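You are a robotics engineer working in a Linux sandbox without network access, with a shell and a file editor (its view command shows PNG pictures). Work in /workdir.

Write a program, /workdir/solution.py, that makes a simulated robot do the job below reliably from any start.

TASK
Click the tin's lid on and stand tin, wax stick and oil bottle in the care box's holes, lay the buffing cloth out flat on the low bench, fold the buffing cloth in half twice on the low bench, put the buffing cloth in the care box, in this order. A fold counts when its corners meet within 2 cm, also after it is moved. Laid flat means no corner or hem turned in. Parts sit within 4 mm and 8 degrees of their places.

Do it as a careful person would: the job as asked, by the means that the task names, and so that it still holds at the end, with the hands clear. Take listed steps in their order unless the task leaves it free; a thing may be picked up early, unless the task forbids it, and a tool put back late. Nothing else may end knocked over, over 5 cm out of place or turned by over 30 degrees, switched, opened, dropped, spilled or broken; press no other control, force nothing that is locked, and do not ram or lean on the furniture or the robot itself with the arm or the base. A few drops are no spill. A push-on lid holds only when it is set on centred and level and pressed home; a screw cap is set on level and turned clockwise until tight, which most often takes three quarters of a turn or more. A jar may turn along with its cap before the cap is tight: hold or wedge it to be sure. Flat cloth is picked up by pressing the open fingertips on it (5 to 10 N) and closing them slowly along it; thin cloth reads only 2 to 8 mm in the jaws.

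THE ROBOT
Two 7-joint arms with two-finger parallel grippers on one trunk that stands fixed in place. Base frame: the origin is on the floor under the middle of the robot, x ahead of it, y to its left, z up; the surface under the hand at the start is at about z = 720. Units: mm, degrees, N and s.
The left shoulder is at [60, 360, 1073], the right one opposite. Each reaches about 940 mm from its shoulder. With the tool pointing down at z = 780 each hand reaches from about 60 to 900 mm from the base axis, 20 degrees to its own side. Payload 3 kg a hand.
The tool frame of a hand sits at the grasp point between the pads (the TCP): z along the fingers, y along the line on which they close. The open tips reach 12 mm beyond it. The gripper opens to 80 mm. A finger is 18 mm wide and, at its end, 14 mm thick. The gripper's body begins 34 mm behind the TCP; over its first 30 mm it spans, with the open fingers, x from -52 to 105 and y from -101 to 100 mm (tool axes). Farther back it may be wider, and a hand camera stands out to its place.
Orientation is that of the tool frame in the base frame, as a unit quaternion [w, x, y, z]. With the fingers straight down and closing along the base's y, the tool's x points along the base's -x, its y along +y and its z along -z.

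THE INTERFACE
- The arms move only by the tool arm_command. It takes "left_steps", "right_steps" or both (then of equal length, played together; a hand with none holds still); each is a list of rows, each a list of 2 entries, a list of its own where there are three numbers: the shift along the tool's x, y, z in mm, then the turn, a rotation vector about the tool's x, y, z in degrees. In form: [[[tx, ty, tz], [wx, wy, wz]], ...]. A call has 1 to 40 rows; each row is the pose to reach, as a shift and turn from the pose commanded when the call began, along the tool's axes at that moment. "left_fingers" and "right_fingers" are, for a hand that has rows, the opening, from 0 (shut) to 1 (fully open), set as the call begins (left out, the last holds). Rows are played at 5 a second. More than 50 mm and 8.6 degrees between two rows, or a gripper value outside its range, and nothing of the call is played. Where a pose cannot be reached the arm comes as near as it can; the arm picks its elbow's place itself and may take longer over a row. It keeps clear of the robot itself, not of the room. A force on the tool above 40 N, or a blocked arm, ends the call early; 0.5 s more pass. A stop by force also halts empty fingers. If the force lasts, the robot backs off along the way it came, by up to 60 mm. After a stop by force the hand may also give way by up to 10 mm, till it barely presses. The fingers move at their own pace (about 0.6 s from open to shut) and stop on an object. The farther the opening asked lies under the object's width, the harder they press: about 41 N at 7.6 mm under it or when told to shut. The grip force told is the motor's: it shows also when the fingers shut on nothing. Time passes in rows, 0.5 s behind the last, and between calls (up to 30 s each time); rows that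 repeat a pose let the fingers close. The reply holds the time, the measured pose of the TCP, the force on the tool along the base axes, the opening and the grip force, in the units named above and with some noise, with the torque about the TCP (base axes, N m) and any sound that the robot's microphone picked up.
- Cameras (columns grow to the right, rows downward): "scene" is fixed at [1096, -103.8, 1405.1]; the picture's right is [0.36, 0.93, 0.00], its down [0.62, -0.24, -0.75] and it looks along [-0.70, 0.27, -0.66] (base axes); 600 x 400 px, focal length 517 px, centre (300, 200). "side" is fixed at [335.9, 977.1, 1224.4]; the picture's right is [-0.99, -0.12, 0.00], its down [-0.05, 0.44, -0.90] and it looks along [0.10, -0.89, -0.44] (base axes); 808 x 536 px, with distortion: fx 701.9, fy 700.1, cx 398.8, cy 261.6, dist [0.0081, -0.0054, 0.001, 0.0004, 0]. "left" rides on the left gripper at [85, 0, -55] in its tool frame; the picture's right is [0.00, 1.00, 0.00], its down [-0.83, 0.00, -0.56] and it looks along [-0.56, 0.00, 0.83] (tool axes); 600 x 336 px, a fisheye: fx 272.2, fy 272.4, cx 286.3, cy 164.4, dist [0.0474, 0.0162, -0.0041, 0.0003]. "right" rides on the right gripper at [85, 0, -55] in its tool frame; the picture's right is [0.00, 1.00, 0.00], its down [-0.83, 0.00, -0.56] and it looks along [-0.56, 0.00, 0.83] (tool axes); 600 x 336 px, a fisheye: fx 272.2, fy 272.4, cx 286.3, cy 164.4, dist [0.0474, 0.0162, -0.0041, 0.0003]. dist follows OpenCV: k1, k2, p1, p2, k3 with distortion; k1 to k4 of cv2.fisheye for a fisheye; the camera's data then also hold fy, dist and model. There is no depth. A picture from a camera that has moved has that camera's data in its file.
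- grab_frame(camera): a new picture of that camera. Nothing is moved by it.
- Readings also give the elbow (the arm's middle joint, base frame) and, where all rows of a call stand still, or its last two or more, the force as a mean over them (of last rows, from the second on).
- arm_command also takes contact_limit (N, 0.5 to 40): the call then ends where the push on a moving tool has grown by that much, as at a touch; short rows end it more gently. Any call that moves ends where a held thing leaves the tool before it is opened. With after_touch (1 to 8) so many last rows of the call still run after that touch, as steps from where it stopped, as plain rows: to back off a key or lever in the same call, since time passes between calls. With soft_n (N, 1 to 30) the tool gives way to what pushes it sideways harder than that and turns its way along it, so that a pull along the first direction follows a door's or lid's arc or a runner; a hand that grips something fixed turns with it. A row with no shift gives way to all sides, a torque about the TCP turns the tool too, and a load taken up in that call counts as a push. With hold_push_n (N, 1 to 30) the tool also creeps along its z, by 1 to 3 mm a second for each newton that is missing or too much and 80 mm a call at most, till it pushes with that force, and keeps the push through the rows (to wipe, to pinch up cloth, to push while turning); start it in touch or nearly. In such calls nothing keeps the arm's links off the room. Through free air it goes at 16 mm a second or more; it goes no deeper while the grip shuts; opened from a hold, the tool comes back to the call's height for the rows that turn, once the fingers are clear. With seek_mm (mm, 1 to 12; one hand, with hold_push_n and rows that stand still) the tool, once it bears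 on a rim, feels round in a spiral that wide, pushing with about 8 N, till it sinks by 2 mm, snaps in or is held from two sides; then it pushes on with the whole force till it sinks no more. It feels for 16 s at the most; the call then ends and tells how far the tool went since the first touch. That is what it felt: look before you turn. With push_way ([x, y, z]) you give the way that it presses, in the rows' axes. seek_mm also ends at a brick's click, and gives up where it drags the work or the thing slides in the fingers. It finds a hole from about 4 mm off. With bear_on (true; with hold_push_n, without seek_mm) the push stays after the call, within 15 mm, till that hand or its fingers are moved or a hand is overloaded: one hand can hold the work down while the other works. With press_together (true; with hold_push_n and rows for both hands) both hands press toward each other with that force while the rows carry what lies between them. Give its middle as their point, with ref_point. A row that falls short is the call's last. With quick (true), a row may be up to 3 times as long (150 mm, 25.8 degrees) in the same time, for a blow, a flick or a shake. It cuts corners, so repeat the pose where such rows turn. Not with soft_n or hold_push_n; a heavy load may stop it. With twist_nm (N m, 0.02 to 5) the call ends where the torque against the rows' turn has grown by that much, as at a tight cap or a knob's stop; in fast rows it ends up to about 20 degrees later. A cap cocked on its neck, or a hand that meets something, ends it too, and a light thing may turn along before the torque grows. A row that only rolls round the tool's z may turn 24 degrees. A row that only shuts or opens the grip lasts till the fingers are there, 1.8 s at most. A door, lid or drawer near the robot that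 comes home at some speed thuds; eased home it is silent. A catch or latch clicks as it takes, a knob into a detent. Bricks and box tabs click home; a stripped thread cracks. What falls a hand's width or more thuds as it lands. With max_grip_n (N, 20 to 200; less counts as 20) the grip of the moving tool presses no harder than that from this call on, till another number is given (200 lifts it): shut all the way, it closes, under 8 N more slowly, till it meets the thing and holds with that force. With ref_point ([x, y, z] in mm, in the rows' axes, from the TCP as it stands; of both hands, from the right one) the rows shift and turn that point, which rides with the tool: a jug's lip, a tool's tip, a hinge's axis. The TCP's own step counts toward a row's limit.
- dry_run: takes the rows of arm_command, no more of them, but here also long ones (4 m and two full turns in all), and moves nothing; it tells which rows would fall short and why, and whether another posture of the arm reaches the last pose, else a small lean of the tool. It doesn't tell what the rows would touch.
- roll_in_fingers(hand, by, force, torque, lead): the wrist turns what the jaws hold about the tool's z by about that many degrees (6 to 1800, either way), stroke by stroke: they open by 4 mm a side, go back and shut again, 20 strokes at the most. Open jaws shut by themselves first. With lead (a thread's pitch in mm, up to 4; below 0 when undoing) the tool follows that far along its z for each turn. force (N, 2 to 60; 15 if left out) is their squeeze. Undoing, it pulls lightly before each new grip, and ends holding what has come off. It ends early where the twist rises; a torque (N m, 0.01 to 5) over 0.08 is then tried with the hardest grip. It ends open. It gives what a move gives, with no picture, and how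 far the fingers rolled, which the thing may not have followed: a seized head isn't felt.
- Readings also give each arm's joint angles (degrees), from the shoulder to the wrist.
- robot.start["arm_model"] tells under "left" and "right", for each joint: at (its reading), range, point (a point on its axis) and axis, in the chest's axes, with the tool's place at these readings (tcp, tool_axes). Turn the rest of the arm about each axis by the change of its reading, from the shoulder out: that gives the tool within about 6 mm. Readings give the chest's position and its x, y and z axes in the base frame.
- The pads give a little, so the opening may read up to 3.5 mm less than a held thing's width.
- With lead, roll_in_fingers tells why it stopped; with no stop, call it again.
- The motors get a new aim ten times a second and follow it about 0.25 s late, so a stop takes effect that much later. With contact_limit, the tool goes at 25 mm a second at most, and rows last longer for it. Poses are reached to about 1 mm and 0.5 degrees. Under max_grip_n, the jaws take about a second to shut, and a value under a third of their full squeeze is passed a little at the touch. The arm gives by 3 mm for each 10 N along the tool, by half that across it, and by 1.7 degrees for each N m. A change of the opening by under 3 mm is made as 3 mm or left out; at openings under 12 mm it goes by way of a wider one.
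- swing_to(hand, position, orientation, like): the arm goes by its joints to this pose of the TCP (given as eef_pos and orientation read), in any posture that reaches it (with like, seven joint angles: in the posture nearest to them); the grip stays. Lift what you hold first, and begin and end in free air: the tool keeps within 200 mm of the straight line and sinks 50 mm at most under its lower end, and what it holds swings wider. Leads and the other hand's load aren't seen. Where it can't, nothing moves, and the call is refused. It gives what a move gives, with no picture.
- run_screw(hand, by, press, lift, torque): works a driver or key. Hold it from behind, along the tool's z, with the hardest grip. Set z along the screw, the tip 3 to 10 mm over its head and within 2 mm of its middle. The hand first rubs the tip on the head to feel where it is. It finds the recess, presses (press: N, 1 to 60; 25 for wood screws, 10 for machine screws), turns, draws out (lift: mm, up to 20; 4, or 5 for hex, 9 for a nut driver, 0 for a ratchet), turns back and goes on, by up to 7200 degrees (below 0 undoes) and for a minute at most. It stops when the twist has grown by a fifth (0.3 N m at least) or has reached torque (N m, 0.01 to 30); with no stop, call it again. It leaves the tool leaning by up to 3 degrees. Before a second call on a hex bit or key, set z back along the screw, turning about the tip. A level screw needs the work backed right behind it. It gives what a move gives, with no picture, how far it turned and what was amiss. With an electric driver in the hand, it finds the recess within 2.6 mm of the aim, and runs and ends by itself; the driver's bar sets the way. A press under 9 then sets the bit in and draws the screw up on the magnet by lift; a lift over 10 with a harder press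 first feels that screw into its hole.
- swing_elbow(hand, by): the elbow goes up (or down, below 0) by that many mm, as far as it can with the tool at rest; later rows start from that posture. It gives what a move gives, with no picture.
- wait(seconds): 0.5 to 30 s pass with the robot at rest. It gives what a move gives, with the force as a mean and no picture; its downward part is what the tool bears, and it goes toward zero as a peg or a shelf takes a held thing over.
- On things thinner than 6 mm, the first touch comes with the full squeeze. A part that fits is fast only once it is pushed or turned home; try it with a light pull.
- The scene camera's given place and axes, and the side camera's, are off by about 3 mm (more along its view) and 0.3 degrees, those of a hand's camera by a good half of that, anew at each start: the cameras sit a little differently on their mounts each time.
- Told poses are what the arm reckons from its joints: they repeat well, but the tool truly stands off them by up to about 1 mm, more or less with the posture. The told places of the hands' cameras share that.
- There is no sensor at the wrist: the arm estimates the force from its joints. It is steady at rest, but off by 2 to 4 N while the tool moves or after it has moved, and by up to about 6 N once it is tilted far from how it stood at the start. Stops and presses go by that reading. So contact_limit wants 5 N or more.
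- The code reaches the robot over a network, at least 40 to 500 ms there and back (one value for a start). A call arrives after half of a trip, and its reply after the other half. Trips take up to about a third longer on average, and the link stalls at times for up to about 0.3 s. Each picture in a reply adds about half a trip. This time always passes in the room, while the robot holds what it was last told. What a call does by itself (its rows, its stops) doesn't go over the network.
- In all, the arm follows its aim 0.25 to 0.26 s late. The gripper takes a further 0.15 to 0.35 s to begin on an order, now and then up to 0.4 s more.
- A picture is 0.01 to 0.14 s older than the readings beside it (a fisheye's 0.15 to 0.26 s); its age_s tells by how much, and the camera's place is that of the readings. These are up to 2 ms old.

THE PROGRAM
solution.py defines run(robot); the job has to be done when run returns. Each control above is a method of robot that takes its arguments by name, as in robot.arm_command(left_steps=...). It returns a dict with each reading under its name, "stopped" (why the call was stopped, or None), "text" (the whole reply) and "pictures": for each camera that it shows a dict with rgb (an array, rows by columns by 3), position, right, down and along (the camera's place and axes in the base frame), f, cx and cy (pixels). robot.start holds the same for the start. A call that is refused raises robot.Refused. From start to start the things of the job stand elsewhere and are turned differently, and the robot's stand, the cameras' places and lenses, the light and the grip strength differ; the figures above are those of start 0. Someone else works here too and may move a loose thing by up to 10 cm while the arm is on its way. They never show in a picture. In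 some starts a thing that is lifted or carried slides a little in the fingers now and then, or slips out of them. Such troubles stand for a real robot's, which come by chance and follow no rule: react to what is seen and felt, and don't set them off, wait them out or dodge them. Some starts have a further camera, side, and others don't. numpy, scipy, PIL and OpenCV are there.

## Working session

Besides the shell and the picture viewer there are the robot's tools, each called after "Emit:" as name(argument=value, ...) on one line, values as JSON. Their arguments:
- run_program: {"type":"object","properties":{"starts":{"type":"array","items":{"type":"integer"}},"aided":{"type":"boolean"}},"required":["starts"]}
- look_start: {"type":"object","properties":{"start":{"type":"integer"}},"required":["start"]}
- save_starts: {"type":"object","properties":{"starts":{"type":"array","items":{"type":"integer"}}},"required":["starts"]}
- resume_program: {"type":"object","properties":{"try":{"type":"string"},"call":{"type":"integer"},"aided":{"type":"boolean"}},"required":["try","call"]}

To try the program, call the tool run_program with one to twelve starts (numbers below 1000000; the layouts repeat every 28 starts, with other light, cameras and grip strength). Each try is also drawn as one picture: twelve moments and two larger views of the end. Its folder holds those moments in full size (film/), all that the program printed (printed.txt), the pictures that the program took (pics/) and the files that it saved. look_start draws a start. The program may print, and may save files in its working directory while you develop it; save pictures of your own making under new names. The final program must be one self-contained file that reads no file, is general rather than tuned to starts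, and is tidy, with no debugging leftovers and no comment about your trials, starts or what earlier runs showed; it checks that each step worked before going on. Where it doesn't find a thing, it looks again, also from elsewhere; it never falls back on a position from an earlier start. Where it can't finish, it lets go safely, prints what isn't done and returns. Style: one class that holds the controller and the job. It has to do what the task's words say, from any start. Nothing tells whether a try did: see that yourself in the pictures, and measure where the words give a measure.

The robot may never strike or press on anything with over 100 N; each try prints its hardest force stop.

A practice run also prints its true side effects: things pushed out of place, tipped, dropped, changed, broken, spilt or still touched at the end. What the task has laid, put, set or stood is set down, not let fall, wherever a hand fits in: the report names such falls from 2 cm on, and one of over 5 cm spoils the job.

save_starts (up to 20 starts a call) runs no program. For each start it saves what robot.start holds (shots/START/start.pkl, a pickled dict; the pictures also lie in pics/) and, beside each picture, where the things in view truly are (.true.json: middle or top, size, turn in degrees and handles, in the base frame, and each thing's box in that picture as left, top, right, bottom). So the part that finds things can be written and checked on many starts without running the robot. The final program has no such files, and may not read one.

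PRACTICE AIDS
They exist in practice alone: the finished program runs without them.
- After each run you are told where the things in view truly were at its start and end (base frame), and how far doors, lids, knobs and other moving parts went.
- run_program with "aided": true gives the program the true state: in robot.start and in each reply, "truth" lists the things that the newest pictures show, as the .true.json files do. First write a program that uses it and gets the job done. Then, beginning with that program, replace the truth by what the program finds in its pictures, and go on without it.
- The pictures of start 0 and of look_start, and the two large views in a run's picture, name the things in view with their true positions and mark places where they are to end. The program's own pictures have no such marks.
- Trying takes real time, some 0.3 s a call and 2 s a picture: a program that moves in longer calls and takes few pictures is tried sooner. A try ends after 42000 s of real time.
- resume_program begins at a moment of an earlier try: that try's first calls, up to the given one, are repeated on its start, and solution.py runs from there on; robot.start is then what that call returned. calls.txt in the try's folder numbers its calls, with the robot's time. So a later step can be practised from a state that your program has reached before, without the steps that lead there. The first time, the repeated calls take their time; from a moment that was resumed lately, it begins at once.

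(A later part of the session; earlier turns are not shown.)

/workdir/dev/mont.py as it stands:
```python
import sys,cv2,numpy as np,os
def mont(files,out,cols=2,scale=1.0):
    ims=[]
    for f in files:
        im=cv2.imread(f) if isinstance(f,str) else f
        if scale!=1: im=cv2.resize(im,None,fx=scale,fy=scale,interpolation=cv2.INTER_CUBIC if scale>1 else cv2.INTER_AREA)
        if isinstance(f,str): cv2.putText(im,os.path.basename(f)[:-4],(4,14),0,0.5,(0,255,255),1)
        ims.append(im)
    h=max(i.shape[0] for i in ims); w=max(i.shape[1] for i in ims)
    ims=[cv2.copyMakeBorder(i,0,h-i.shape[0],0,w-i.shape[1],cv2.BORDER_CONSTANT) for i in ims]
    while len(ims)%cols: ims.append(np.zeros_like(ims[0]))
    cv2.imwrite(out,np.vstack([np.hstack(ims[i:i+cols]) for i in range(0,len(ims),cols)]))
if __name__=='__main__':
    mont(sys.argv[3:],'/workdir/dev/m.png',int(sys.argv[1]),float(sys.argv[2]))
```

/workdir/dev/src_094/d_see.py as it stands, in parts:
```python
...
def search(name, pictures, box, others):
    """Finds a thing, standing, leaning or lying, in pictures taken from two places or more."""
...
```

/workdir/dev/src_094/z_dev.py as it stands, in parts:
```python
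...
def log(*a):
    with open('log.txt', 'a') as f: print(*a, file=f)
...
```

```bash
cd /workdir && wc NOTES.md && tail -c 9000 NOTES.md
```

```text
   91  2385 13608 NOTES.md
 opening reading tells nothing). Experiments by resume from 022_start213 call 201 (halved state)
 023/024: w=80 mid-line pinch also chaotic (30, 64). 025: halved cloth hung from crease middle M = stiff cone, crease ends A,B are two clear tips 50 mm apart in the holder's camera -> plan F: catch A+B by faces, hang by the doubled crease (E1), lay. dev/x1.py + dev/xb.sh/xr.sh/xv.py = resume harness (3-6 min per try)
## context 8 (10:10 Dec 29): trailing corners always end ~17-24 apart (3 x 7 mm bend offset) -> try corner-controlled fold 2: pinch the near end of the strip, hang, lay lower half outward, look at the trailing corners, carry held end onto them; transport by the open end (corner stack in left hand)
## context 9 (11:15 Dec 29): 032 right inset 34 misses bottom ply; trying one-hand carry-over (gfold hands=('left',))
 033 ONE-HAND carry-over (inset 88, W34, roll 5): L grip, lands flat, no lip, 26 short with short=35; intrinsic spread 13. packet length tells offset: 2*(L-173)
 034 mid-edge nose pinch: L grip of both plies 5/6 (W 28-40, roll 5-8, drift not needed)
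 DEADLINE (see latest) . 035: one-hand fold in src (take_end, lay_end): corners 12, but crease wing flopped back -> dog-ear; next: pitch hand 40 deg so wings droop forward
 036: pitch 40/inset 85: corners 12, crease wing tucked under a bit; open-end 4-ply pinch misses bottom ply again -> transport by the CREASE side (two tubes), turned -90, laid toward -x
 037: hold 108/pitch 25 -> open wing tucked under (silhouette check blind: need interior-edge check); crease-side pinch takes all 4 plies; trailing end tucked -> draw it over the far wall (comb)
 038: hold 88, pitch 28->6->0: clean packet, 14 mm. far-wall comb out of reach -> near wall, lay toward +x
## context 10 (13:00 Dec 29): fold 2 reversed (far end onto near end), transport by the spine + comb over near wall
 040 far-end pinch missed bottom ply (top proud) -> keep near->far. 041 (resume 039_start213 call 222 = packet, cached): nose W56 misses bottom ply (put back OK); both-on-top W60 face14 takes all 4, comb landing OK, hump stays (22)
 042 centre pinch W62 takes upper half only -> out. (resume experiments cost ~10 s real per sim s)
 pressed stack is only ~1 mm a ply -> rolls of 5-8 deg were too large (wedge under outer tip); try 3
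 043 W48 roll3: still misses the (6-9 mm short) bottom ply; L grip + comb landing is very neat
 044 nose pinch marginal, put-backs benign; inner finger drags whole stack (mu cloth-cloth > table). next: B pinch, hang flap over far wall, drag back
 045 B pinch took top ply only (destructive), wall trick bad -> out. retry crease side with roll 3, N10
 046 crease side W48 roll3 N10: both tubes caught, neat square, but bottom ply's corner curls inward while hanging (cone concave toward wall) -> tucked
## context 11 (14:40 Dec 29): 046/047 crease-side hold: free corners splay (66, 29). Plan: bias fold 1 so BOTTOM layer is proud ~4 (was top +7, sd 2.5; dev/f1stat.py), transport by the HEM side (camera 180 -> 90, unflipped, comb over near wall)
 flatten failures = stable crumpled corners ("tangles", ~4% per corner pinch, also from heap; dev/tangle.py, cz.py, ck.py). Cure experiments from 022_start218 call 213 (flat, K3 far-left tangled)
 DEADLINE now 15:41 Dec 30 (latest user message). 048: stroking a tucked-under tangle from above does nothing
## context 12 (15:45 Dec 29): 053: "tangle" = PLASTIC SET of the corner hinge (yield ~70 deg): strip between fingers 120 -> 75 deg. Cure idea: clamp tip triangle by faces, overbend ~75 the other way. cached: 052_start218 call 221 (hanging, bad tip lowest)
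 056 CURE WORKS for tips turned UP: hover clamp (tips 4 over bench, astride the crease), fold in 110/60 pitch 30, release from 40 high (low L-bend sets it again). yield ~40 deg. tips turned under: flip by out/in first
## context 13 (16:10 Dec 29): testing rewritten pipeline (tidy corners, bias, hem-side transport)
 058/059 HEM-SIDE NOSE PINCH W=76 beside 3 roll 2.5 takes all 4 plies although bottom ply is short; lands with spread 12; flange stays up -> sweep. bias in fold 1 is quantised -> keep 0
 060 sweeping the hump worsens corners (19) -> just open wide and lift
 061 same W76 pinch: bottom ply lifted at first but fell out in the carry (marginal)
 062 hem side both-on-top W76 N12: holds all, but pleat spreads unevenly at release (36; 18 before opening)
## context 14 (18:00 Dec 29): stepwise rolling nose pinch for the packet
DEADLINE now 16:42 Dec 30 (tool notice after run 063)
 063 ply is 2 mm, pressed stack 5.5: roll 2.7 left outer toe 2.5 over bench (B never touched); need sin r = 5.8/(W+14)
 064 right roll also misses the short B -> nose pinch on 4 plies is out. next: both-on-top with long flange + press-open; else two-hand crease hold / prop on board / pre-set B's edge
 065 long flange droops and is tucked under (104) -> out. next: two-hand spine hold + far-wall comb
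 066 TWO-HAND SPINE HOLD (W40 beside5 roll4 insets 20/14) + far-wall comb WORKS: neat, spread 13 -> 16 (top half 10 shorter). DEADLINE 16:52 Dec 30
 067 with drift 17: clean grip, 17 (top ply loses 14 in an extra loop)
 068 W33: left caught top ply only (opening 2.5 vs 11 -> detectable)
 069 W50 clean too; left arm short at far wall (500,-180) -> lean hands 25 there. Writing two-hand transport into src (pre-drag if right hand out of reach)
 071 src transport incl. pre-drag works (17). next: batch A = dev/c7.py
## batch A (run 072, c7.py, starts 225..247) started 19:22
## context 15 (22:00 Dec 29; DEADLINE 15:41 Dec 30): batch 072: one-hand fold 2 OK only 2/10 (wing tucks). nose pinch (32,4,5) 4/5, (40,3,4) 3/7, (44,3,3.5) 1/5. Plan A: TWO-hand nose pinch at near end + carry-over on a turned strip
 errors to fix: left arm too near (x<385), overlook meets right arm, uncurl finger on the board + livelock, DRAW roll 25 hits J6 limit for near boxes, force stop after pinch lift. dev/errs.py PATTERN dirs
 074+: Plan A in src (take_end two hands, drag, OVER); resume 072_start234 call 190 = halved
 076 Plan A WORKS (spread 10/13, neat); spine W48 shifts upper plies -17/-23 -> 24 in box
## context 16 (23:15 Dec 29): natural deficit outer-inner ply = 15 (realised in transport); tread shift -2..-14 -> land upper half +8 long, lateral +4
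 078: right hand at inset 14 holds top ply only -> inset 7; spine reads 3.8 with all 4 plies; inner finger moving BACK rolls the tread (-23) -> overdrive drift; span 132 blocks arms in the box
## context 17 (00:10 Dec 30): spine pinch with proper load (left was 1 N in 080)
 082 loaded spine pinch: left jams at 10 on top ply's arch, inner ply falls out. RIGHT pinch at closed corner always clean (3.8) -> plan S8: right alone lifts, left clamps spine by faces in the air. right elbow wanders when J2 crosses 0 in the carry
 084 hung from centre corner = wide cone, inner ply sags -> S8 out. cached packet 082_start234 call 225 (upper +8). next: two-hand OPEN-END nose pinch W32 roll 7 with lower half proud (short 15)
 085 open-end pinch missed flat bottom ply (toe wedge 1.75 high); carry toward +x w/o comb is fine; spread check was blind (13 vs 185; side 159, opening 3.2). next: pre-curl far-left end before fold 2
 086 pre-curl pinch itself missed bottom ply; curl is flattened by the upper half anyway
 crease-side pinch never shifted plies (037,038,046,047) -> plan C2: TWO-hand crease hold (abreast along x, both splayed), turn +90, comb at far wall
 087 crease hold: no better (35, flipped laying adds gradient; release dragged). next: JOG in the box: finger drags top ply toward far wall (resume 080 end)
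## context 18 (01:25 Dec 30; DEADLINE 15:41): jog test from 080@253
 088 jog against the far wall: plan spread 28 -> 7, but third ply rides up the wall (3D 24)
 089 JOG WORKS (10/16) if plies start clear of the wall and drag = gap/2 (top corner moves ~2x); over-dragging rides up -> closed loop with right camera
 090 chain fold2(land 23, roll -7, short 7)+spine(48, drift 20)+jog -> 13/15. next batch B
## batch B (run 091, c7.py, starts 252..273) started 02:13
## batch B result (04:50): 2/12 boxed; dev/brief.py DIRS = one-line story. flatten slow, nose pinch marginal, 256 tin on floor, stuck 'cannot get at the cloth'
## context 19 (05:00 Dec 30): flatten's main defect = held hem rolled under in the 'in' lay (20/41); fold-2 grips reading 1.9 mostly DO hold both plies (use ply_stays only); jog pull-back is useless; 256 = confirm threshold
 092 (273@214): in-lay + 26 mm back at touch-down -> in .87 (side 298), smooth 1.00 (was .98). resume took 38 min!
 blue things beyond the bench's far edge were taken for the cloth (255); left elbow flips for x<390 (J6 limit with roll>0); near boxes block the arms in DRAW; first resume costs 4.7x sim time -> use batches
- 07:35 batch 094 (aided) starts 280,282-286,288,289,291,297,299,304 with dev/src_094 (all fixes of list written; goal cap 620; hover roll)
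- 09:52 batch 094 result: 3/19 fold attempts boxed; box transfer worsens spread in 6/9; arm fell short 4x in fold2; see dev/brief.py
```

```bash
cd /workdir && cat dev/show.py; for s in 280 283 286 299 304 284; do echo $s $(ls runs/094_start$s | grep -E "lift_packet|put_in_box|fold_again" | tr '\n' ' '); done; grep -n -A14 "== flat" runs/094_start284/log.txt | head -0; grep -E "ERROR|survey|confirm|chose" runs/094_start284/log.txt | head -24 | cut -c1-170
```

```text
import sys,pickle,glob,os; sys.path.insert(0,'/workdir/dev')
import numpy as np,cv2
from base1 import ortho,project
from mont import mont
def th(d,name):
    for t in d['truth'] or []:
        if t['name']==name and 'centre' in t: return t
def top(f,res=1.6,z=722,half=290):
    d=pickle.load(open(f,'rb')); t=th(d,'buffing cloth'); c=np.array(t['centre'])
    x0,y0=c[0]-half,c[1]-half
    o=ortho(d['pic'],x0,x0+2*half,y0,y0+2*half,z,res)[:,:,::-1].copy()
    for k in t['own_corners']: cv2.circle(o,(int((k[1]-y0)/res),int((k[0]-x0)/res)),3,(0,0,255),-1)
    cv2.putText(o,f.split('/')[-2][4:]+' '+os.path.basename(f)[1:-4]+' %.2f'%t['lies_open'],(3,14),0,0.5,(0,255,255),1)
    return o
def raw(f):
    d=pickle.load(open(f,'rb')); t=th(d,'buffing cloth'); o=d['pic']['rgb'][:,:,::-1].copy()
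    if t:
      for k in project(d['pic'],np.array(t['own_corners'])): cv2.circle(o,tuple(int(v) for v in np.clip(k,-999,999)),2,(0,0,255),-1)
    cv2.putText(o,f.split('/')[-2][4:]+' '+os.path.basename(f)[1:-4],(3,14),0,0.5,(0,255,255),1)
    return o
if __name__=='__main__':
    mode,cols,sc=sys.argv[1],int(sys.argv[2]),float(sys.argv[3])
    mont([top(f,sc) if mode=='top' else raw(f) for f in sys.argv[4:]],'/workdir/dev/m.png',cols,1 if mode=='top' else sc)
280 p235_fold_again.pkl p240_fold_again.pkl p267_lift_packet.pkl p271_put_in_box.pkl p273_put_in_box.pkl p485_fold_again.pkl p487_fold_again.pkl p489_fold_again.pkl p494_fold_again.pkl p521_lift_packet.pkl p525_put_in_box.pkl p527_put_in_box.pkl p683_fold_again.pkl
283 p317_fold_again.pkl p319_fold_again.pkl p324_fold_again.pkl p350_lift_packet.pkl p354_put_in_box.pkl p356_put_in_box.pkl p638_fold_again.pkl p640_fold_again.pkl p645_fold_again.pkl
286 p245_fold_again.pkl p250_fold_again.pkl p277_lift_packet.pkl p281_put_in_box.pkl p283_put_in_box.pkl p491_fold_again.pkl p496_fold_again.pkl p523_lift_packet.pkl p527_put_in_box.pkl p529_put_in_box.pkl
299 p668_fold_again.pkl p673_fold_again.pkl p700_lift_packet.pkl p704_put_in_box.pkl p706_put_in_box.pkl
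304 p356_fold_again.pkl p358_fold_again.pkl p363_fold_again.pkl p390_lift_packet.pkl p394_put_in_box.pkl p396_put_in_box.pkl p582_fold_again.pkl p584_fold_again.pkl p589_fold_again.pkl p616_lift_packet.pkl p620_put_in_box.pkl p622_put_in_box.pkl
284 p728_fold_again.pkl p733_fold_again.pkl p760_lift_packet.pkl p764_put_in_box.pkl p766_put_in_box.pkl
  #14 picture left survey t[343, 223, 746]/90 l[438, 138, 743]/0 s[495, 138, 768]/0 b[550, 138, 783]/0
  #17 picture left survey t[343, 223, 746]/90 l[438, 138, 743]/0 s[495, 138, 768]/0 b[550, 138, 783]/0
  #20 picture left survey t[343, 223, 746]/90 l[438, 138, 743]/0 s[495, 138, 768]/0 b[550, 138, 783]/0
    survey lid [439.2 137.8 742.3] tilt 0 az 89 match 0.84 err [ 1.2 -0.2 -0.7] true tilt 0
    survey bottle [550.9 137.3 783.1] tilt 0 az 89 match 0.13 err [ 0.9 -0.7  0.1] true tilt 0
    survey open tin [345.3 220.1 746.1] tilt 98 az 93 match 0.33 err [ 2.3 -2.9  0.1] true tilt 90
    survey stick [496.  137.3 768.1] tilt 0 az -82 match 0.24 err [ 1.  -0.7  0.1] true tilt 0
  #23 picture left survey t[343, 223, 746]/90 l[438, 138, 743]/0 s[495, 138, 768]/0 b[550, 138, 783]/0
  #26 picture left survey t[343, 223, 746]/90 l[438, 138, 743]/0 s[495, 138, 768]/0 b[550, 138, 783]/0
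  #29 picture left survey t[343, 223, 746]/90 l[438, 138, 743]/0 s[495, 138, 768]/0 b[550, 138, 783]/0
    survey open tin [344.9 222.3 745.6] tilt 94 az 92 match 0.39 err [ 1.9 -0.7 -0.4] true tilt 90
   chose 0 gap 3.0 side 272
   chose 0 gap 8.0 side 235
    confirm open tin [342.8 220.4 745.6] tilt 94 az 92 match 0.19 err [-0.2 -2.6 -0.4] true tilt 90
  #48 picture left survey t[669, 72, 746]/90 l[438, 138, 743]/0 s[495, 138, 768]/0 b[550, 138, 783]/0
  #51 picture left survey t[669, 72, 746]/90 l[438, 138, 743]/0 s[495, 138, 768]/0 b[550, 138, 783]/0
  #54 picture left survey t[669, 72, 746]/90 l[438, 138, 743]/0 s[495, 138, 768]/0 b[550, 138, 783]/0
    survey open tin [670.2  71.5 744.9] tilt 94 az 54 match 0.32 err [ 1.2 -0.5 -1.1] true tilt 90
  #57 picture left survey t[669, 72, 746]/90 l[438, 138, 743]/0 s[495, 138, 768]/0 b[550, 138, 783]/0
  #60 picture left survey t[669, 72, 746]/90 l[438, 138, 743]/0 s[495, 138, 768]/0 b[550, 138, 783]/0
  #63 picture left survey t[669, 72, 746]/90 l[438, 138, 743]/0 s[495, 138, 768]/0 b[550, 138, 783]/0
    survey open tin [669.6  71.6 745. ] tilt 94 az 54 match 0.33 err [ 0.6 -0.4 -1. ] true tilt 90
   chose 0 gap 3.0 side 54
   chose 14 gap 8.0 side 70
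```

```bash
cd /workdir && R=runs/094_start; python dev/show.py raw 3 1.0 ${R}280/p267_*.pkl ${R}280/p271_*.pkl ${R}280/p273_*.pkl ${R}280/p521_*.pkl ${R}280/p525_*.pkl ${R}280/p527_*.pkl ${R}283/p350_*.pkl ${R}283/p354_*.pkl ${R}283/p356_*.pkl ${R}299/p700_*.pkl ${R}299/p704_*.pkl ${R}299/p706_*.pkl ${R}304/p616_*.pkl ${R}304/p620_*.pkl ${R}304/p622_*.pkl; sed -n '/chose 14 gap 8.0 side 70/,$p' ${R}284/log.txt | head -32 | sed -E 's/rt=[0-9]+ //' | cut -c1-200
```

```text
   chose 14 gap 8.0 side 70
  #66 l t=112.7 n=20  at [673.  76. 818.] err [0.5 0.7 0.4] 0.2 F [-1. -0. -0.] op 80.0 J [7, 43, 20, 96, -20, 43, -89]  
  #67 picture left pick t[669, 72, 746]/90 l[438, 138, 743]/0 s[495, 138, 768]/0 b[550, 138, 783]/0
    confirm open tin [668.7  70.7 745. ] tilt 94 az 56 match 0.52 err [-0.3 -1.3 -1. ] true tilt 90
  #68 l t=114.9 n=6  at [672.  75. 778.] err [1.  0.3 1.3] 0.3 F [-2. -1. -2.] op 69.9 J [-6, 55, 32, 90, -5, 48, -106]  
  #69 l t=116.0 n=2  at [672.  75. 776.] err [ 0.5  0.3 -0.7] 0.3 F [-1. -1. -1.] op 69.9 J [-6, 56, 32, 90, -4, 48, -106]  
  #70 l t=118.0 n=4 contac at [671.  75. 743.] err [-0.5  0.2 -1.4] 0.4 F [ 1. -2. -1.] op 69.9 J [-5, 59, 31, 88, -5, 46, -106]  
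  #71 l t=119.6 n=3  at [671.  75. 744.] err [0.1 0.3 0.3] 0.0 F [ 1. -2. -1.] op 51.3 J [-5, 59, 31, 88, -5, 46, -106]  
  #72 l t=121.2 n=18  at [676.  76. 821.] err [-21.6   4.7  56.4] 63.2 F [-1.  0.  0.] op 5.5 J [-1, 48, 28, 92, -10, 50, -96] stopped in row 5 (left hand): the held thing left the tool; the commanded
ERROR stopped in row 5 (left hand): the held thing left the tool; the commanded pose is now the measured one
  #73 l t=122.4 n=3  at [676.  76. 821.] err [ 0.  -0.2  0. ] 0.2 F [-1. -0. -0.] op 0.0 J [-1, 48, 28, 92, -10, 50, -96]  
  #73 r t=122.4 n=3  at [ 400. -600. 1100.] err [ 1.2 -0.1 -0.1] 0.1 F [-1.  1.  1.] op 70.8 J [-35, -24, 0, 139, 0, 65, -35]  
  #74 l t=124.1 n=3  at [676.  76. 821.] err [ 0.  -0.2  0. ] 0.2 F [-0. -0. -0.] op 9.9 J [-1, 48, 28, 92, -10, 50, -96]  
  #75 l t=125.2 n=2  at [675.  75. 900.] err [-0.1 -0.3  0.1] 0.1 F [-2. -1. -1.] op 9.9 J [-3, 40, 31, 92, -7, 57, -96]  
  #76 r t=126.0 n=1  at [ 400. -600. 1100.] err [ 1.2  0.  -0.1] 0.1 F [0. 2. 1.] op 70.8 J [-35, -24, 0, 139, 0, 65, -35]  
  #77 l t=131.9 n=26  at [456.  36. 910.] err [ 0.1 -0.2 -0.5] 0.2 F [-1. -1.  0.] op 80.0 J [32, 8, 7, 135, -2, 37, 96]  
  #78 picture left find_box t[721, 136, 737]/180 l[438, 138, 743]/0 s[495, 138, 768]/0 b[550, 138, 783]/0
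  #79 l t=135.7 n=14  at [456.  36. 911.] err [ 0.1 -0.7 -0.1] 0.2 F [-2. -2.  1.] op 80.0 J [24, 8, 15, 135, -4, 37, 7]  
  #80 picture left find_box t[721, 136, 737]/180 l[438, 138, 743]/0 s[495, 138, 768]/0 b[550, 138, 783]/0
  #81 l t=139.3 n=14  at [456.  36. 911.] err [-0.2 -0.3 -0.4] 0.1 F [-1. -2.  0.] op 80.0 J [16, 9, 23, 135, -6, 37, -82]  
  #82 picture left find_box t[721, 136, 737]/180 l[438, 138, 743]/0 s[495, 138, 768]/0 b[550, 138, 783]/0
box [450.9 -79.6   0. ] -0.2 camera [-0.1 -0.1] contrast 0.78
  #84 l t=142.0 n=7  at [431. 200. 953.] err [-0.6 -0.6 -0.3] 0.3 F [-1. -1.  0.] op 80.0 J [9, -13, 16, 152, 0, 42, -66]  
  #85 picture left survey t[721, 136, 737]/180 l[438, 138, 743]/0 s[495, 138, 768]/0 b[550, 138, 783]/0
  #87 l t=145.9 n=14  at [371. 119. 953.] err [-0.7 -1.2 -0.2] 0.1 F [-0. -0.  0.] op 80.0 J [6, -16, 32, 153, 16, 46, 26]  
  #88 picture left survey t[721, 136, 737]/180 l[438, 138, 743]/0 s[495, 138, 768]/0 b[550, 138, 783]/0
  #90 l t=148.3 n=7  at [ 540.   70. 1074.] err [-0.4 -0.3 -0.2] 0.4 F [-0.  0. -2.] op 80.0 J [3, 24, 28, 87, 6, 101, 31]  
  #91 picture left survey t[721, 136, 737]/180 l[438, 138, 743]/0 s[495, 138, 768]/0 b[550, 138, 783]/0
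    survey open tin [724.1 135.4 734.7] tilt 180 az -84 match 0.00 err [ 3.1 -0.6 -2.3] true tilt 180
  #92 l t=152.0 n=1 swing at [ 522.   81. 1000.] err [ 0.2  0.5 -0.3] 0.1 F [-0. -2.  0.] op 80.0 J [13, 4, 19, 125, -2, 51, 2]  
  #94 l t=155.7 n=14  at [393. 256. 908.] err [ 0.1 -0.5  0. ] 0.1 F [-0. -1.  1.] op 80.0 J [10, -14, 13, 161, -24, 39, -57]  
  #95 picture left survey t[721, 136, 737]/180 l[438, 138, 743]/0 s[495, 138, 768]/0 b[550, 138, 783]/0
```

View /workdir/dev/m.png

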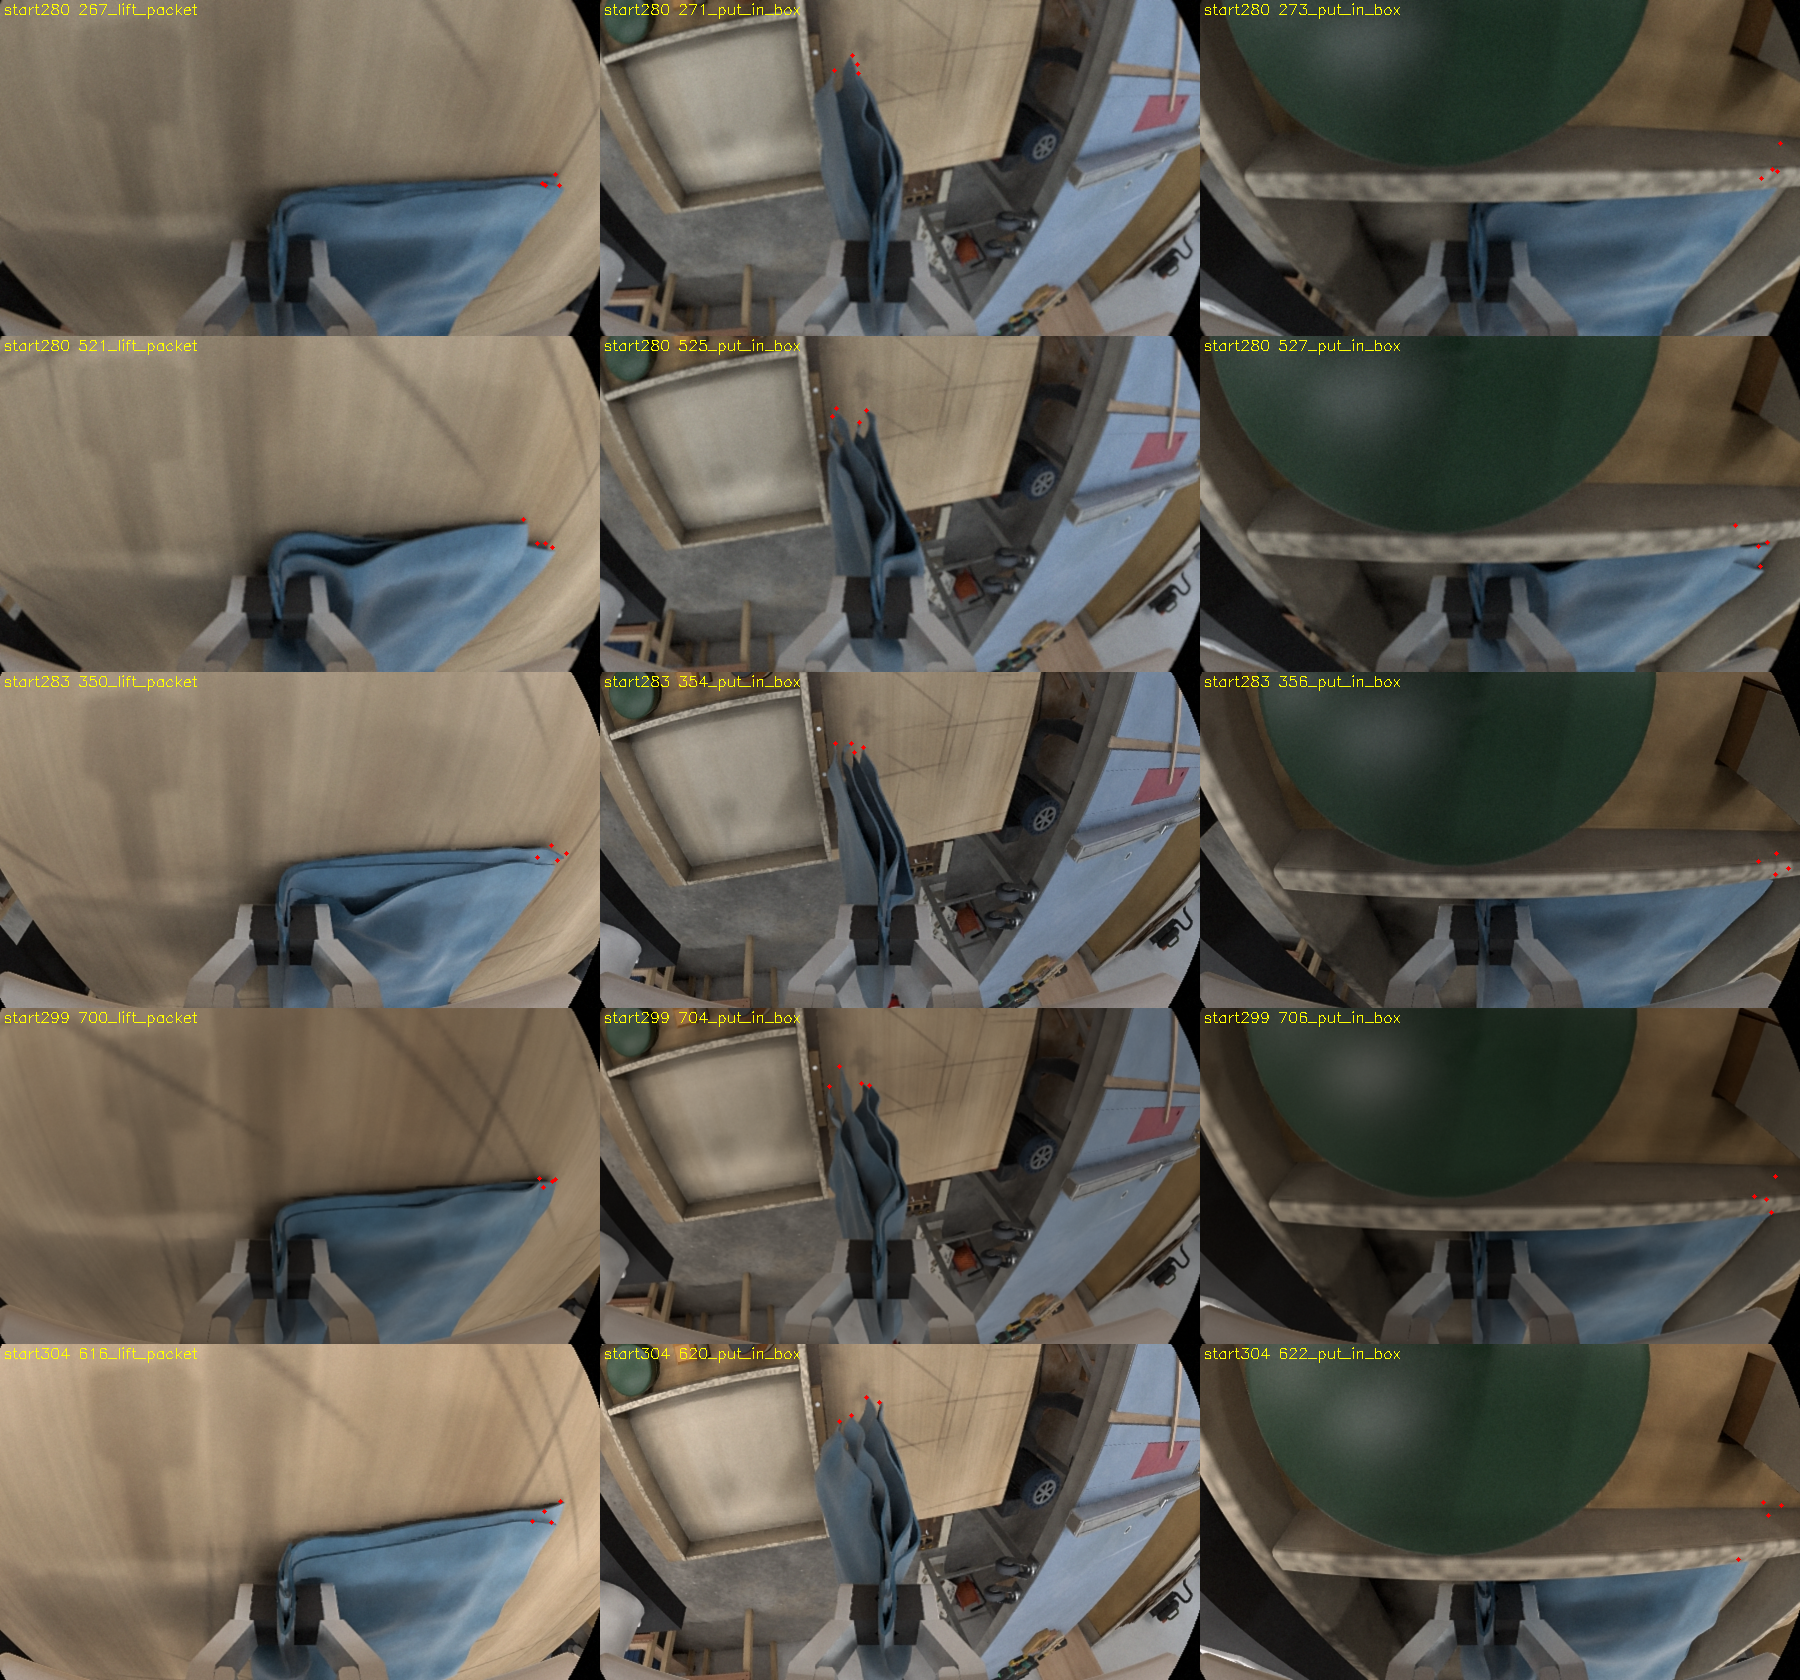

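```bash
cd /workdir && cat > dev/t_sp.py <<'E'
import glob,re,numpy as np
num=lambda s:[float(v) for v in re.findall(r'-?\d+\.?\d*',s)]
print('--- spine: abs shift (dx,dy) of plies bottom..top')
for d in sorted(glob.glob('/workdir/runs/09[0-4]*')):
    if '093' in d: continue
    L=open(d+'/log.txt').read().split('\n'); K=None; calls=[]
    for l in L:
        m=re.match(r'  #(\d+) ([lr]) t=(\S+) rt=(\d+) n=(\d+) (\S*) at (\[[^]]*\]).* F (\[[^]]*\]) op (\S+)',l)
        if m and m.group(2)=='l': calls.append(m)
        if l.startswith('    end ') and '[[' in l: K=np.array(num(l[l.index('[['):])).reshape(4,3); E=num(l)[3:6]
        if '== over' in l and 'TRUE' in l:
            O=np.array(num(l[l.index('[['):l.index(']]')])).reshape(4,3); z=O[:,2]; o=np.argsort(z)
        if '== spine' in l and K is not None:
            S=np.array(num(l[l.rindex('[['):])).reshape(4,3); c=calls[-4:]
            print(d[-3:],'#'+c[0].group(1),'rt',c[0].group(4),re.search(r'\[.*?\]',l).group(0),(S-K)[o,:2].astype(int).tolist(),'dt %.1f'%(float(c[2].group(3))-float(c[1].group(3))),'F',c[1].group(8),'z',[num(k.group(7))[2] for k in c],'op',c[2].group(9))
print('--- take_end: near-left corners rel. to seen edge')
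for d in sorted(glob.glob('/workdir/runs/09[0-4]*')):
    if '093' in d: continue
    L=open(d+'/log.txt').read().split('\n'); ends=[]; k=0; calls=[]
    for i,l in enumerate(L):
        m=re.match(r'  #(\d+) l t=(\S+) rt=(\d+) n=(\d+) (\S*) at (\[[^]]*\]).* F (\[[^]]*\]) op (\S+)',l)
        if m: calls.append(m)
        if l.startswith('    end ') and '[[' in l: ends.append(l)
        if '== folded 350' in l: k=0
        if '== grip' in l:
            k+=1
            e=max(ends[-2:],key=lambda s:num(s)[1]); K=np.array(num(e[e.index('[['):])).reshape(4,3); E=np.array(num(e)[3:6])
            N=K[np.argsort(K[:,0])[:2]]; N=N[np.argsort(N[:,2])]
            nxt=next((x for x in L[i+1:i+8] if 'left behind' in x),'')
            sp=re.search(r'left behind (\S+).*spread \S+ / \S+ (\[\[.*\]\])',nxt)
            up=''
            if sp: Z=np.array(num(sp.group(2))).reshape(4,3)[:,2]; up='seen %s lifted %d'%(sp.group(1),(Z>20).sum())
            print(d[-3:],k,re.search(r'\[.*?\]',l).group(0),'lo',(N[0]-(E[0],E[1],720)).astype(int).tolist(),'hi',(N[1]-(E[0],E[1],720)).astype(int).tolist(),'F',calls[-3].group(7),'z',num(calls[-3].group(6))[2],up)
E
python dev/t_sp.py
```

```text
--- spine: abs shift (dx,dy) of plies bottom..top
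234 #42 rt 213 [4.5, 6.1] [[6, 10], [6, 10], [-5, 12], [4, 7]] dt 2.4 F [-0.  2. 10.] z [736.0, 735.0, 736.0, 742.0] op 4.5
252 #583 rt 5906 [4.6, 4.1] [[13, 10], [12, 9], [-7, 15], [4, 8]] dt 7.1 F [-3.  2.  9.] z [736.0, 735.0, 738.0, 745.0] op 4.9
255 #346 rt 1916 [7.1, 3.6] [[7, 12], [6, 10], [-4, 13], [3, 9]] dt 3.6 F [-3. -0.  8.] z [735.0, 735.0, 736.0, 742.0] op 7.3
255 #683 rt 5434 [11.3, 10.6] [[4, 11], [3, 10], [-2, 13], [3, 10]] dt 3.1 F [-3. -0.  9.] z [735.0, 735.0, 736.0, 741.0] op 11.8
258 #267 rt 1698 [11.6, 6.8] [[6, 13], [6, 13], [3, 6], [9, 6]] dt 3.2 F [-2. -0.  9.] z [735.0, 735.0, 736.0, 740.0] op 12.0
261 #291 rt 1760 [11.3, 3.5] [[9, -1], [9, -3], [2, -4], [8, -7]] dt 2.6 F [-0.  1. 12.] z [735.0, 735.0, 737.0, 744.0] op 11.3
263 #272 rt 1881 [9.4, 10.4] [[16, -4], [17, -6], [7, -2], [15, -7]] dt 4.1 F [-2.  1. 10.] z [735.0, 734.0, 736.0, 742.0] op 10.4
280 #263 rt 1950 [4.2, 3.8] [[9, 4], [9, -1], [-3, 0], [5, -5]] dt 3.0 F [-1.  1.  8.] z [734.0, 734.0, 736.0, 742.0] op 4.2
280 #517 rt 4369 [3.8, 3.2] [[14, -12], [15, -13], [-16, 5], [14, -18]] dt 3.0 F [-0.  0.  6.] z [735.0, 735.0, 736.0, 740.0] op 3.8
283 #346 rt 2145 [4.0, 3.0] [[14, 3], [14, 0], [-11, 10], [14, -5]] dt 3.0 F [-1. -1.  9.] z [735.0, 735.0, 736.0, 743.0] op 8.0
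284 #756 rt 3904 [4.1, 2.6] [[9, 7], [9, 7], [-4, 11], [4, 8]] dt 2.3 F [-2. -2.  9.] z [735.0, 735.0, 736.0, 743.0] op 4.1
285 #269 rt 2084 [5.0, 2.7] [[6, 16], [5, 17], [22, 4], [-5, 19]] dt 2.8 F [-2. -1.  8.] z [734.0, 734.0, 736.0, 740.0] op 5.0
286 #273 rt 2107 [4.7, 3.2] [[8, 6], [8, 6], [-5, 10], [4, 6]] dt 3.2 F [-2.  2.  9.] z [735.0, 735.0, 736.0, 742.0] op 4.7
286 #519 rt 4618 [12.6, 11.2] [[11, 4], [12, 4], [2, 9], [10, 4]] dt 2.4 F [-1.  4.  9.] z [735.0, 735.0, 736.0, 741.0] op 13.0
289 #467 rt 3622 [11.3, 3.4] [[5, 15], [9, 14], [0, 15], [5, 15]] dt 2.7 F [-1. -2.  9.] z [735.0, 735.0, 736.0, 744.0] op 11.9
299 #696 rt 6398 [4.4, 3.1] [[9, 5], [9, 5], [-2, 7], [7, 2]] dt 6.2 F [-3.  0.  8.] z [735.0, 735.0, 736.0, 742.0] op 5.1
304 #386 rt 2740 [6.3, 3.4] [[10, 5], [10, 6], [-3, 9], [7, 3]] dt 2.7 F [-0.  2.  8.] z [735.0, 735.0, 736.0, 742.0] op 6.5
304 #612 rt 4906 [5.2, 2.7] [[2, 9], [2, 10], [-5, 14], [1, 10]] dt 2.4 F [-2.  2.  9.] z [735.0, 735.0, 736.0, 742.0] op 5.2
--- take_end: near-left corners rel. to seen edge
234 1 [2.6, 2.2] lo [1, 16, 1] hi [1, 22, 2] F [-0.  2.  9.] z 735.0 seen -1.00 lifted 2
252 1 [2.4, 2.4] lo [1, 18, 1] hi [2, 22, 3] F [-2.  2.  9.] z 735.0 seen -1.00 lifted 2
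254 1 [1.9, 1.9] lo [0, 15, 1] hi [3, 22, 3] F [-2. -2.  8.] z 735.0 
254 2 [3.0, 1.9] lo [6, 19, 10] hi [6, 24, 14] F [-2. -4.  9.] z 735.0 seen -1.00 lifted 2
255 1 [2.2, 1.8] lo [0, 16, 1] hi [0, 21, 3] F [-2.  0.  8.] z 735.0 seen -1.00 lifted 2
255 1 [2.4, 2.2] lo [3, 13, 1] hi [1, 21, 2] F [-3.  2.  7.] z 735.0 seen -1.00 lifted 2
256 1 [1.8, 2.3] lo [0, 20, 1] hi [2, 25, 10] F [-2. -0.  8.] z 735.0 
256 2 [2.6, 2.6] lo [0, 21, 3] hi [1, 25, 15] F [-2.  2. 10.] z 734.0 seen -1.00 lifted 2
258 1 [2.4, 2.4] lo [2, 16, 1] hi [1, 21, 3] F [-0.  1.  9.] z 734.0 seen -1.00 lifted 2
258 1 [2.0, 2.0] lo [0, 15, 1] hi [0, 21, 5] F [-0. -1.  7.] z 734.0 
258 2 [2.4, 2.0] lo [-2, 13, 1] hi [2, 25, 14] F [2. 1. 8.] z 734.0 seen -1.00 lifted 2
261 1 [2.0, 3.9] lo [4, 18, 1] hi [2, 23, 3] F [0. 1. 8.] z 735.0 
261 2 [2.3, 4.3] lo [2, 22, 1] hi [16, 31, 2] F [0. 2. 9.] z 735.0 seen -1.00 lifted 2
263 1 [2.3, 2.3] lo [-1, 6, 1] hi [0, 18, 1] F [1. 2. 8.] z 735.0 seen -1.00 lifted 2
263 1 [1.4, 1.6] lo [13, 18, 1] hi [-1, -6, 5] F [-1.  3.  8.] z 734.0 
263 2 [1.6, 1.8] lo [9, 18, 1] hi [-1, -8, 12] F [0. 2. 8.] z 735.0 
263 3 [1.8, 2.0] lo [12, 18, 1] hi [2, -3, 15] F [-2.  1.  3.] z 735.0 
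269 1 [2.1, 1.8] lo [-1, 17, 1] hi [-1, 21, 3] F [0. 1. 8.] z 735.0 seen -1.00 lifted 2
273 1 [1.9, 0.0] lo [2, 20, 1] hi [2, 22, 6] F [ 1. -0.  7.] z 735.0 
273 2 [1.9, 0.6] lo [0, 20, 1] hi [2, 22, 9] F [1. 0. 7.] z 735.0 
273 3 [1.8, 1.8] lo [4, 22, 1] hi [1, 22, 9] F [-0.  2.  9.] z 735.0 
273 1 [1.9, 1.9] lo [2, 16, 1] hi [2, 22, 7] F [-1. -2.  7.] z 735.0 
273 2 [2.6, 2.6] lo [1, 16, 1] hi [3, 23, 11] F [ 0. -1. 10.] z 735.0 seen -1.00 lifted 2
280 1 [2.6, 1.9] lo [3, 15, 1] hi [2, 21, 2] F [-2.  2.  8.] z 734.0 seen -1.00 lifted 2
280 1 [2.6, 1.9] lo [2, 15, 1] hi [5, 22, 4] F [-4. -1.  7.] z 735.0 seen -1.00 lifted 2
280 1 [1.9, 1.9] lo [2, 16, 1] hi [3, 21, 2] F [1. 1. 6.] z 735.0 seen -1.00 lifted 2
282 1 [2.2, 1.9] lo [0, 21, 1] hi [3, -7, 1] F [-3.  1.  9.] z 734.0 seen -1.00 lifted 2
283 1 [2.2, 2.0] lo [2, 11, 1] hi [1, 21, 3] F [-0.  1. 11.] z 735.0 seen -1.00 lifted 2
283 1 [2.5, 1.8] lo [1, 17, 1] hi [2, 21, 3] F [-1.  1.  7.] z 734.0 seen -1.00 lifted 2
284 1 [2.3, 2.0] lo [-2, 17, 1] hi [1, 22, 6] F [-2. -2.  3.] z 735.0 seen -1.00 lifted 2
285 1 [1.7, 2.1] lo [5, 15, 1] hi [1, 20, 3] F [0. 1. 8.] z 735.0 seen 0.30 lifted 1
285 2 [1.9, 2.5] lo [0, 20, 1] hi [3, 10, 1] F [ 2. -0. 10.] z 734.0 seen -0.21 lifted 1
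286 1 [2.2, 2.2] lo [0, 12, 1] hi [0, 21, 2] F [-1.  3.  9.] z 735.0 seen -1.00 lifted 2
286 1 [2.5, 1.8] lo [1, 21, 2] hi [1, 23, 8] F [-1.  4.  7.] z 735.0 seen -1.00 lifted 2
288 1 [2.2, 2.0] lo [-1, 6, 1] hi [8, 22, 1] F [0. 1. 7.] z 735.0 seen -1.00 lifted 2
288 1 [2.2, 2.0] lo [1, 18, 1] hi [5, 24, 9] F [-1. -1.  8.] z 735.0 seen -1.00 lifted 2
289 1 [2.6, 1.8] lo [4, 19, 2] hi [2, 22, 8] F [-2. -3.  7.] z 735.0 seen -1.00 lifted 2
291 1 [1.8, 1.8] lo [1, 14, 1] hi [-1, 20, 3] F [-1. -3.  8.] z 735.0 seen 0.68 lifted 1
291 2 [2.3, 2.3] lo [2, 15, 1] hi [-1, 20, 3] F [-1. -2.  6.] z 735.0 seen 0.47 lifted 1
291 3 [2.5, 2.8] lo [-2, 13, 2] hi [4, 25, 4] F [ 3. -3.  6.] z 735.0 seen -1.00 lifted 2
297 1 [1.7, 1.7] lo [6, 16, 1] hi [3, 22, 2] F [0. 2. 8.] z 735.0 seen 0.24 lifted 1
297 2 [1.7, 2.3] lo [4, 20, 1] hi [4, 27, 10] F [-2.  2.  8.] z 735.0 seen -1.00 lifted 2
299 1 [2.7, 2.4] lo [2, 19, 1] hi [3, 21, 7] F [-2.  2.  8.] z 735.0 seen -1.00 lifted 2
304 1 [2.5, 1.9] lo [1, 16, 4] hi [2, 21, 5] F [-2. -1.  7.] z 735.0 seen -1.00 lifted 2
304 1 [2.3, 1.9] lo [0, 12, 1] hi [2, 21, 6] F [1. 1. 8.] z 735.0 seen -1.00 lifted 2
```

```bash
cd /workdir && cat > solution.py <<'E'
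import time
def run(robot):
    print('begin', time.strftime('%H:%M:%S'))
    robot.wait(seconds=8)
    print('end', time.strftime('%H:%M:%S'))
E
grep -m1 "#214 " runs/091_start273/log.txt | cut -c1-60; ls -la --time-style=full-iso runs/092_start273 | head -8 | cut -c24-; nproc
```

```text
  #214 r t=375.2 rt=1219 n=15  at [463. 198. 827.] err [-0.2

ent    4096 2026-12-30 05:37:30.850991358 +0000 .
ent   12288 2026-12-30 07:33:41.727324610 +0000 ..
ent    5678 1970-01-01 00:00:00.000000000 +0000 calls.txt
ent    4096 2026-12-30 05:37:30.838991358 +0000 film
ent 1784853 1970-01-01 00:00:00.000000000 +0000 film.png
ent    8122 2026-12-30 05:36:58.750989824 +0000 log.txt
ent  610000 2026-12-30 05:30:27.031399277 +0000 p002_look_at_hems.pkl
2
```

Emit:
run_program(starts=[0], aided=true)

```text
start 0: the program ran to its end; ended at 9 s after 1 calls; force stops 0; side effects: none; picture: runs/095_start0/film.png
truly, at the start (base frame, mm): polish tin middle [378.0, 172.0, 754.0], turned -50.0 degrees; wax stick middle [545.0, 138.0, 768.0], turned -82.0 degrees; oil bottle middle [600.0, 138.0, 783.0], turned -90.0 degrees; polish lid middle [488.0, 138.0, 743.0], turned -90.0 degrees; buffing cloth middle [473.0, 325.0, 741.0], its own corners [[433.0, 428.0, 721.0], [475.0, 312.0, 721.0], [546.0, 234.0, 721.0], [396.0, 324.0, 721.0]], 22% lying open; low bench top [633.0, 340.0, 720.0], turned -90.0 degrees; care box top [500.0, -119.0, 743.0], turned -90.0 degrees; care box middle [500.0, -80.0, 757.0], turned -90.0 degrees; care kit board middle [500.0, -30.0, 735.0], turned -90.0 degrees
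truly, at the end (base frame, mm): polish tin middle [378.0, 172.0, 754.0], turned -50.0 degrees; wax stick middle [545.0, 138.0, 768.0], turned -82.0 degrees; oil bottle middle [600.0, 138.0, 783.0], turned -90.0 degrees; polish lid middle [488.0, 138.0, 743.0], turned -90.0 degrees; buffing cloth middle [473.0, 325.0, 741.0], its own corners [[433.0, 428.0, 721.0], [475.0, 312.0, 721.0], [546.0, 234.0, 721.0], [396.0, 324.0, 721.0]], 22% lying open; low bench top [633.0, 340.0, 720.0], turned -90.0 degrees; care box top [500.0, -119.0, 743.0], turned -90.0 degrees; care box middle [500.0, -80.0, 757.0], turned -90.0 degrees; care kit board middle [500.0, -30.0, 735.0], turned -90.0 degrees
begin 09:57:22
end 09:57:33
```

Emit:
run_program(starts=[1], aided=true)

```text
start 1: the program ran to its end; ended at 9 s after 1 calls; force stops 0; side effects: none; picture: runs/096_start1/film.png
truly, at the start (base frame, mm): polish tin middle [389.0, 168.0, 754.0], turned 79.0 degrees; wax stick middle [545.0, 138.0, 768.0], turned -82.0 degrees; oil bottle middle [600.0, 138.0, 783.0], turned -90.0 degrees; polish lid middle [488.0, 138.0, 743.0], turned -90.0 degrees; buffing cloth middle [569.0, 329.0, 743.0], its own corners [[566.0, 457.0, 725.0], [599.0, 331.0, 721.0], [603.0, 202.0, 721.0], [469.0, 376.0, 721.0]], 22% lying open; low bench top [633.0, 340.0, 720.0], turned -90.0 degrees; care box top [500.0, -119.0, 743.0], turned -90.0 degrees; care box middle [500.0, -80.0, 757.0], turned -90.0 degrees; care kit board middle [500.0, -30.0, 735.0], turned -90.0 degrees
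truly, at the end (base frame, mm): polish tin middle [389.0, 168.0, 754.0], turned 79.0 degrees; wax stick middle [545.0, 138.0, 768.0], turned -82.0 degrees; oil bottle middle [600.0, 138.0, 783.0], turned -90.0 degrees; polish lid middle [488.0, 138.0, 743.0], turned -90.0 degrees; buffing cloth middle [569.0, 329.0, 743.0], its own corners [[566.0, 457.0, 725.0], [599.0, 331.0, 721.0], [603.0, 202.0, 721.0], [469.0, 376.0, 721.0]], 22% lying open; low bench top [633.0, 340.0, 720.0], turned -90.0 degrees; care box top [500.0, -119.0, 743.0], turned -90.0 degrees; care box middle [500.0, -80.0, 757.0], turned -90.0 degrees; care kit board middle [500.0, -30.0, 735.0], turned -90.0 degrees
begin 09:58:32
end 09:58:44
```

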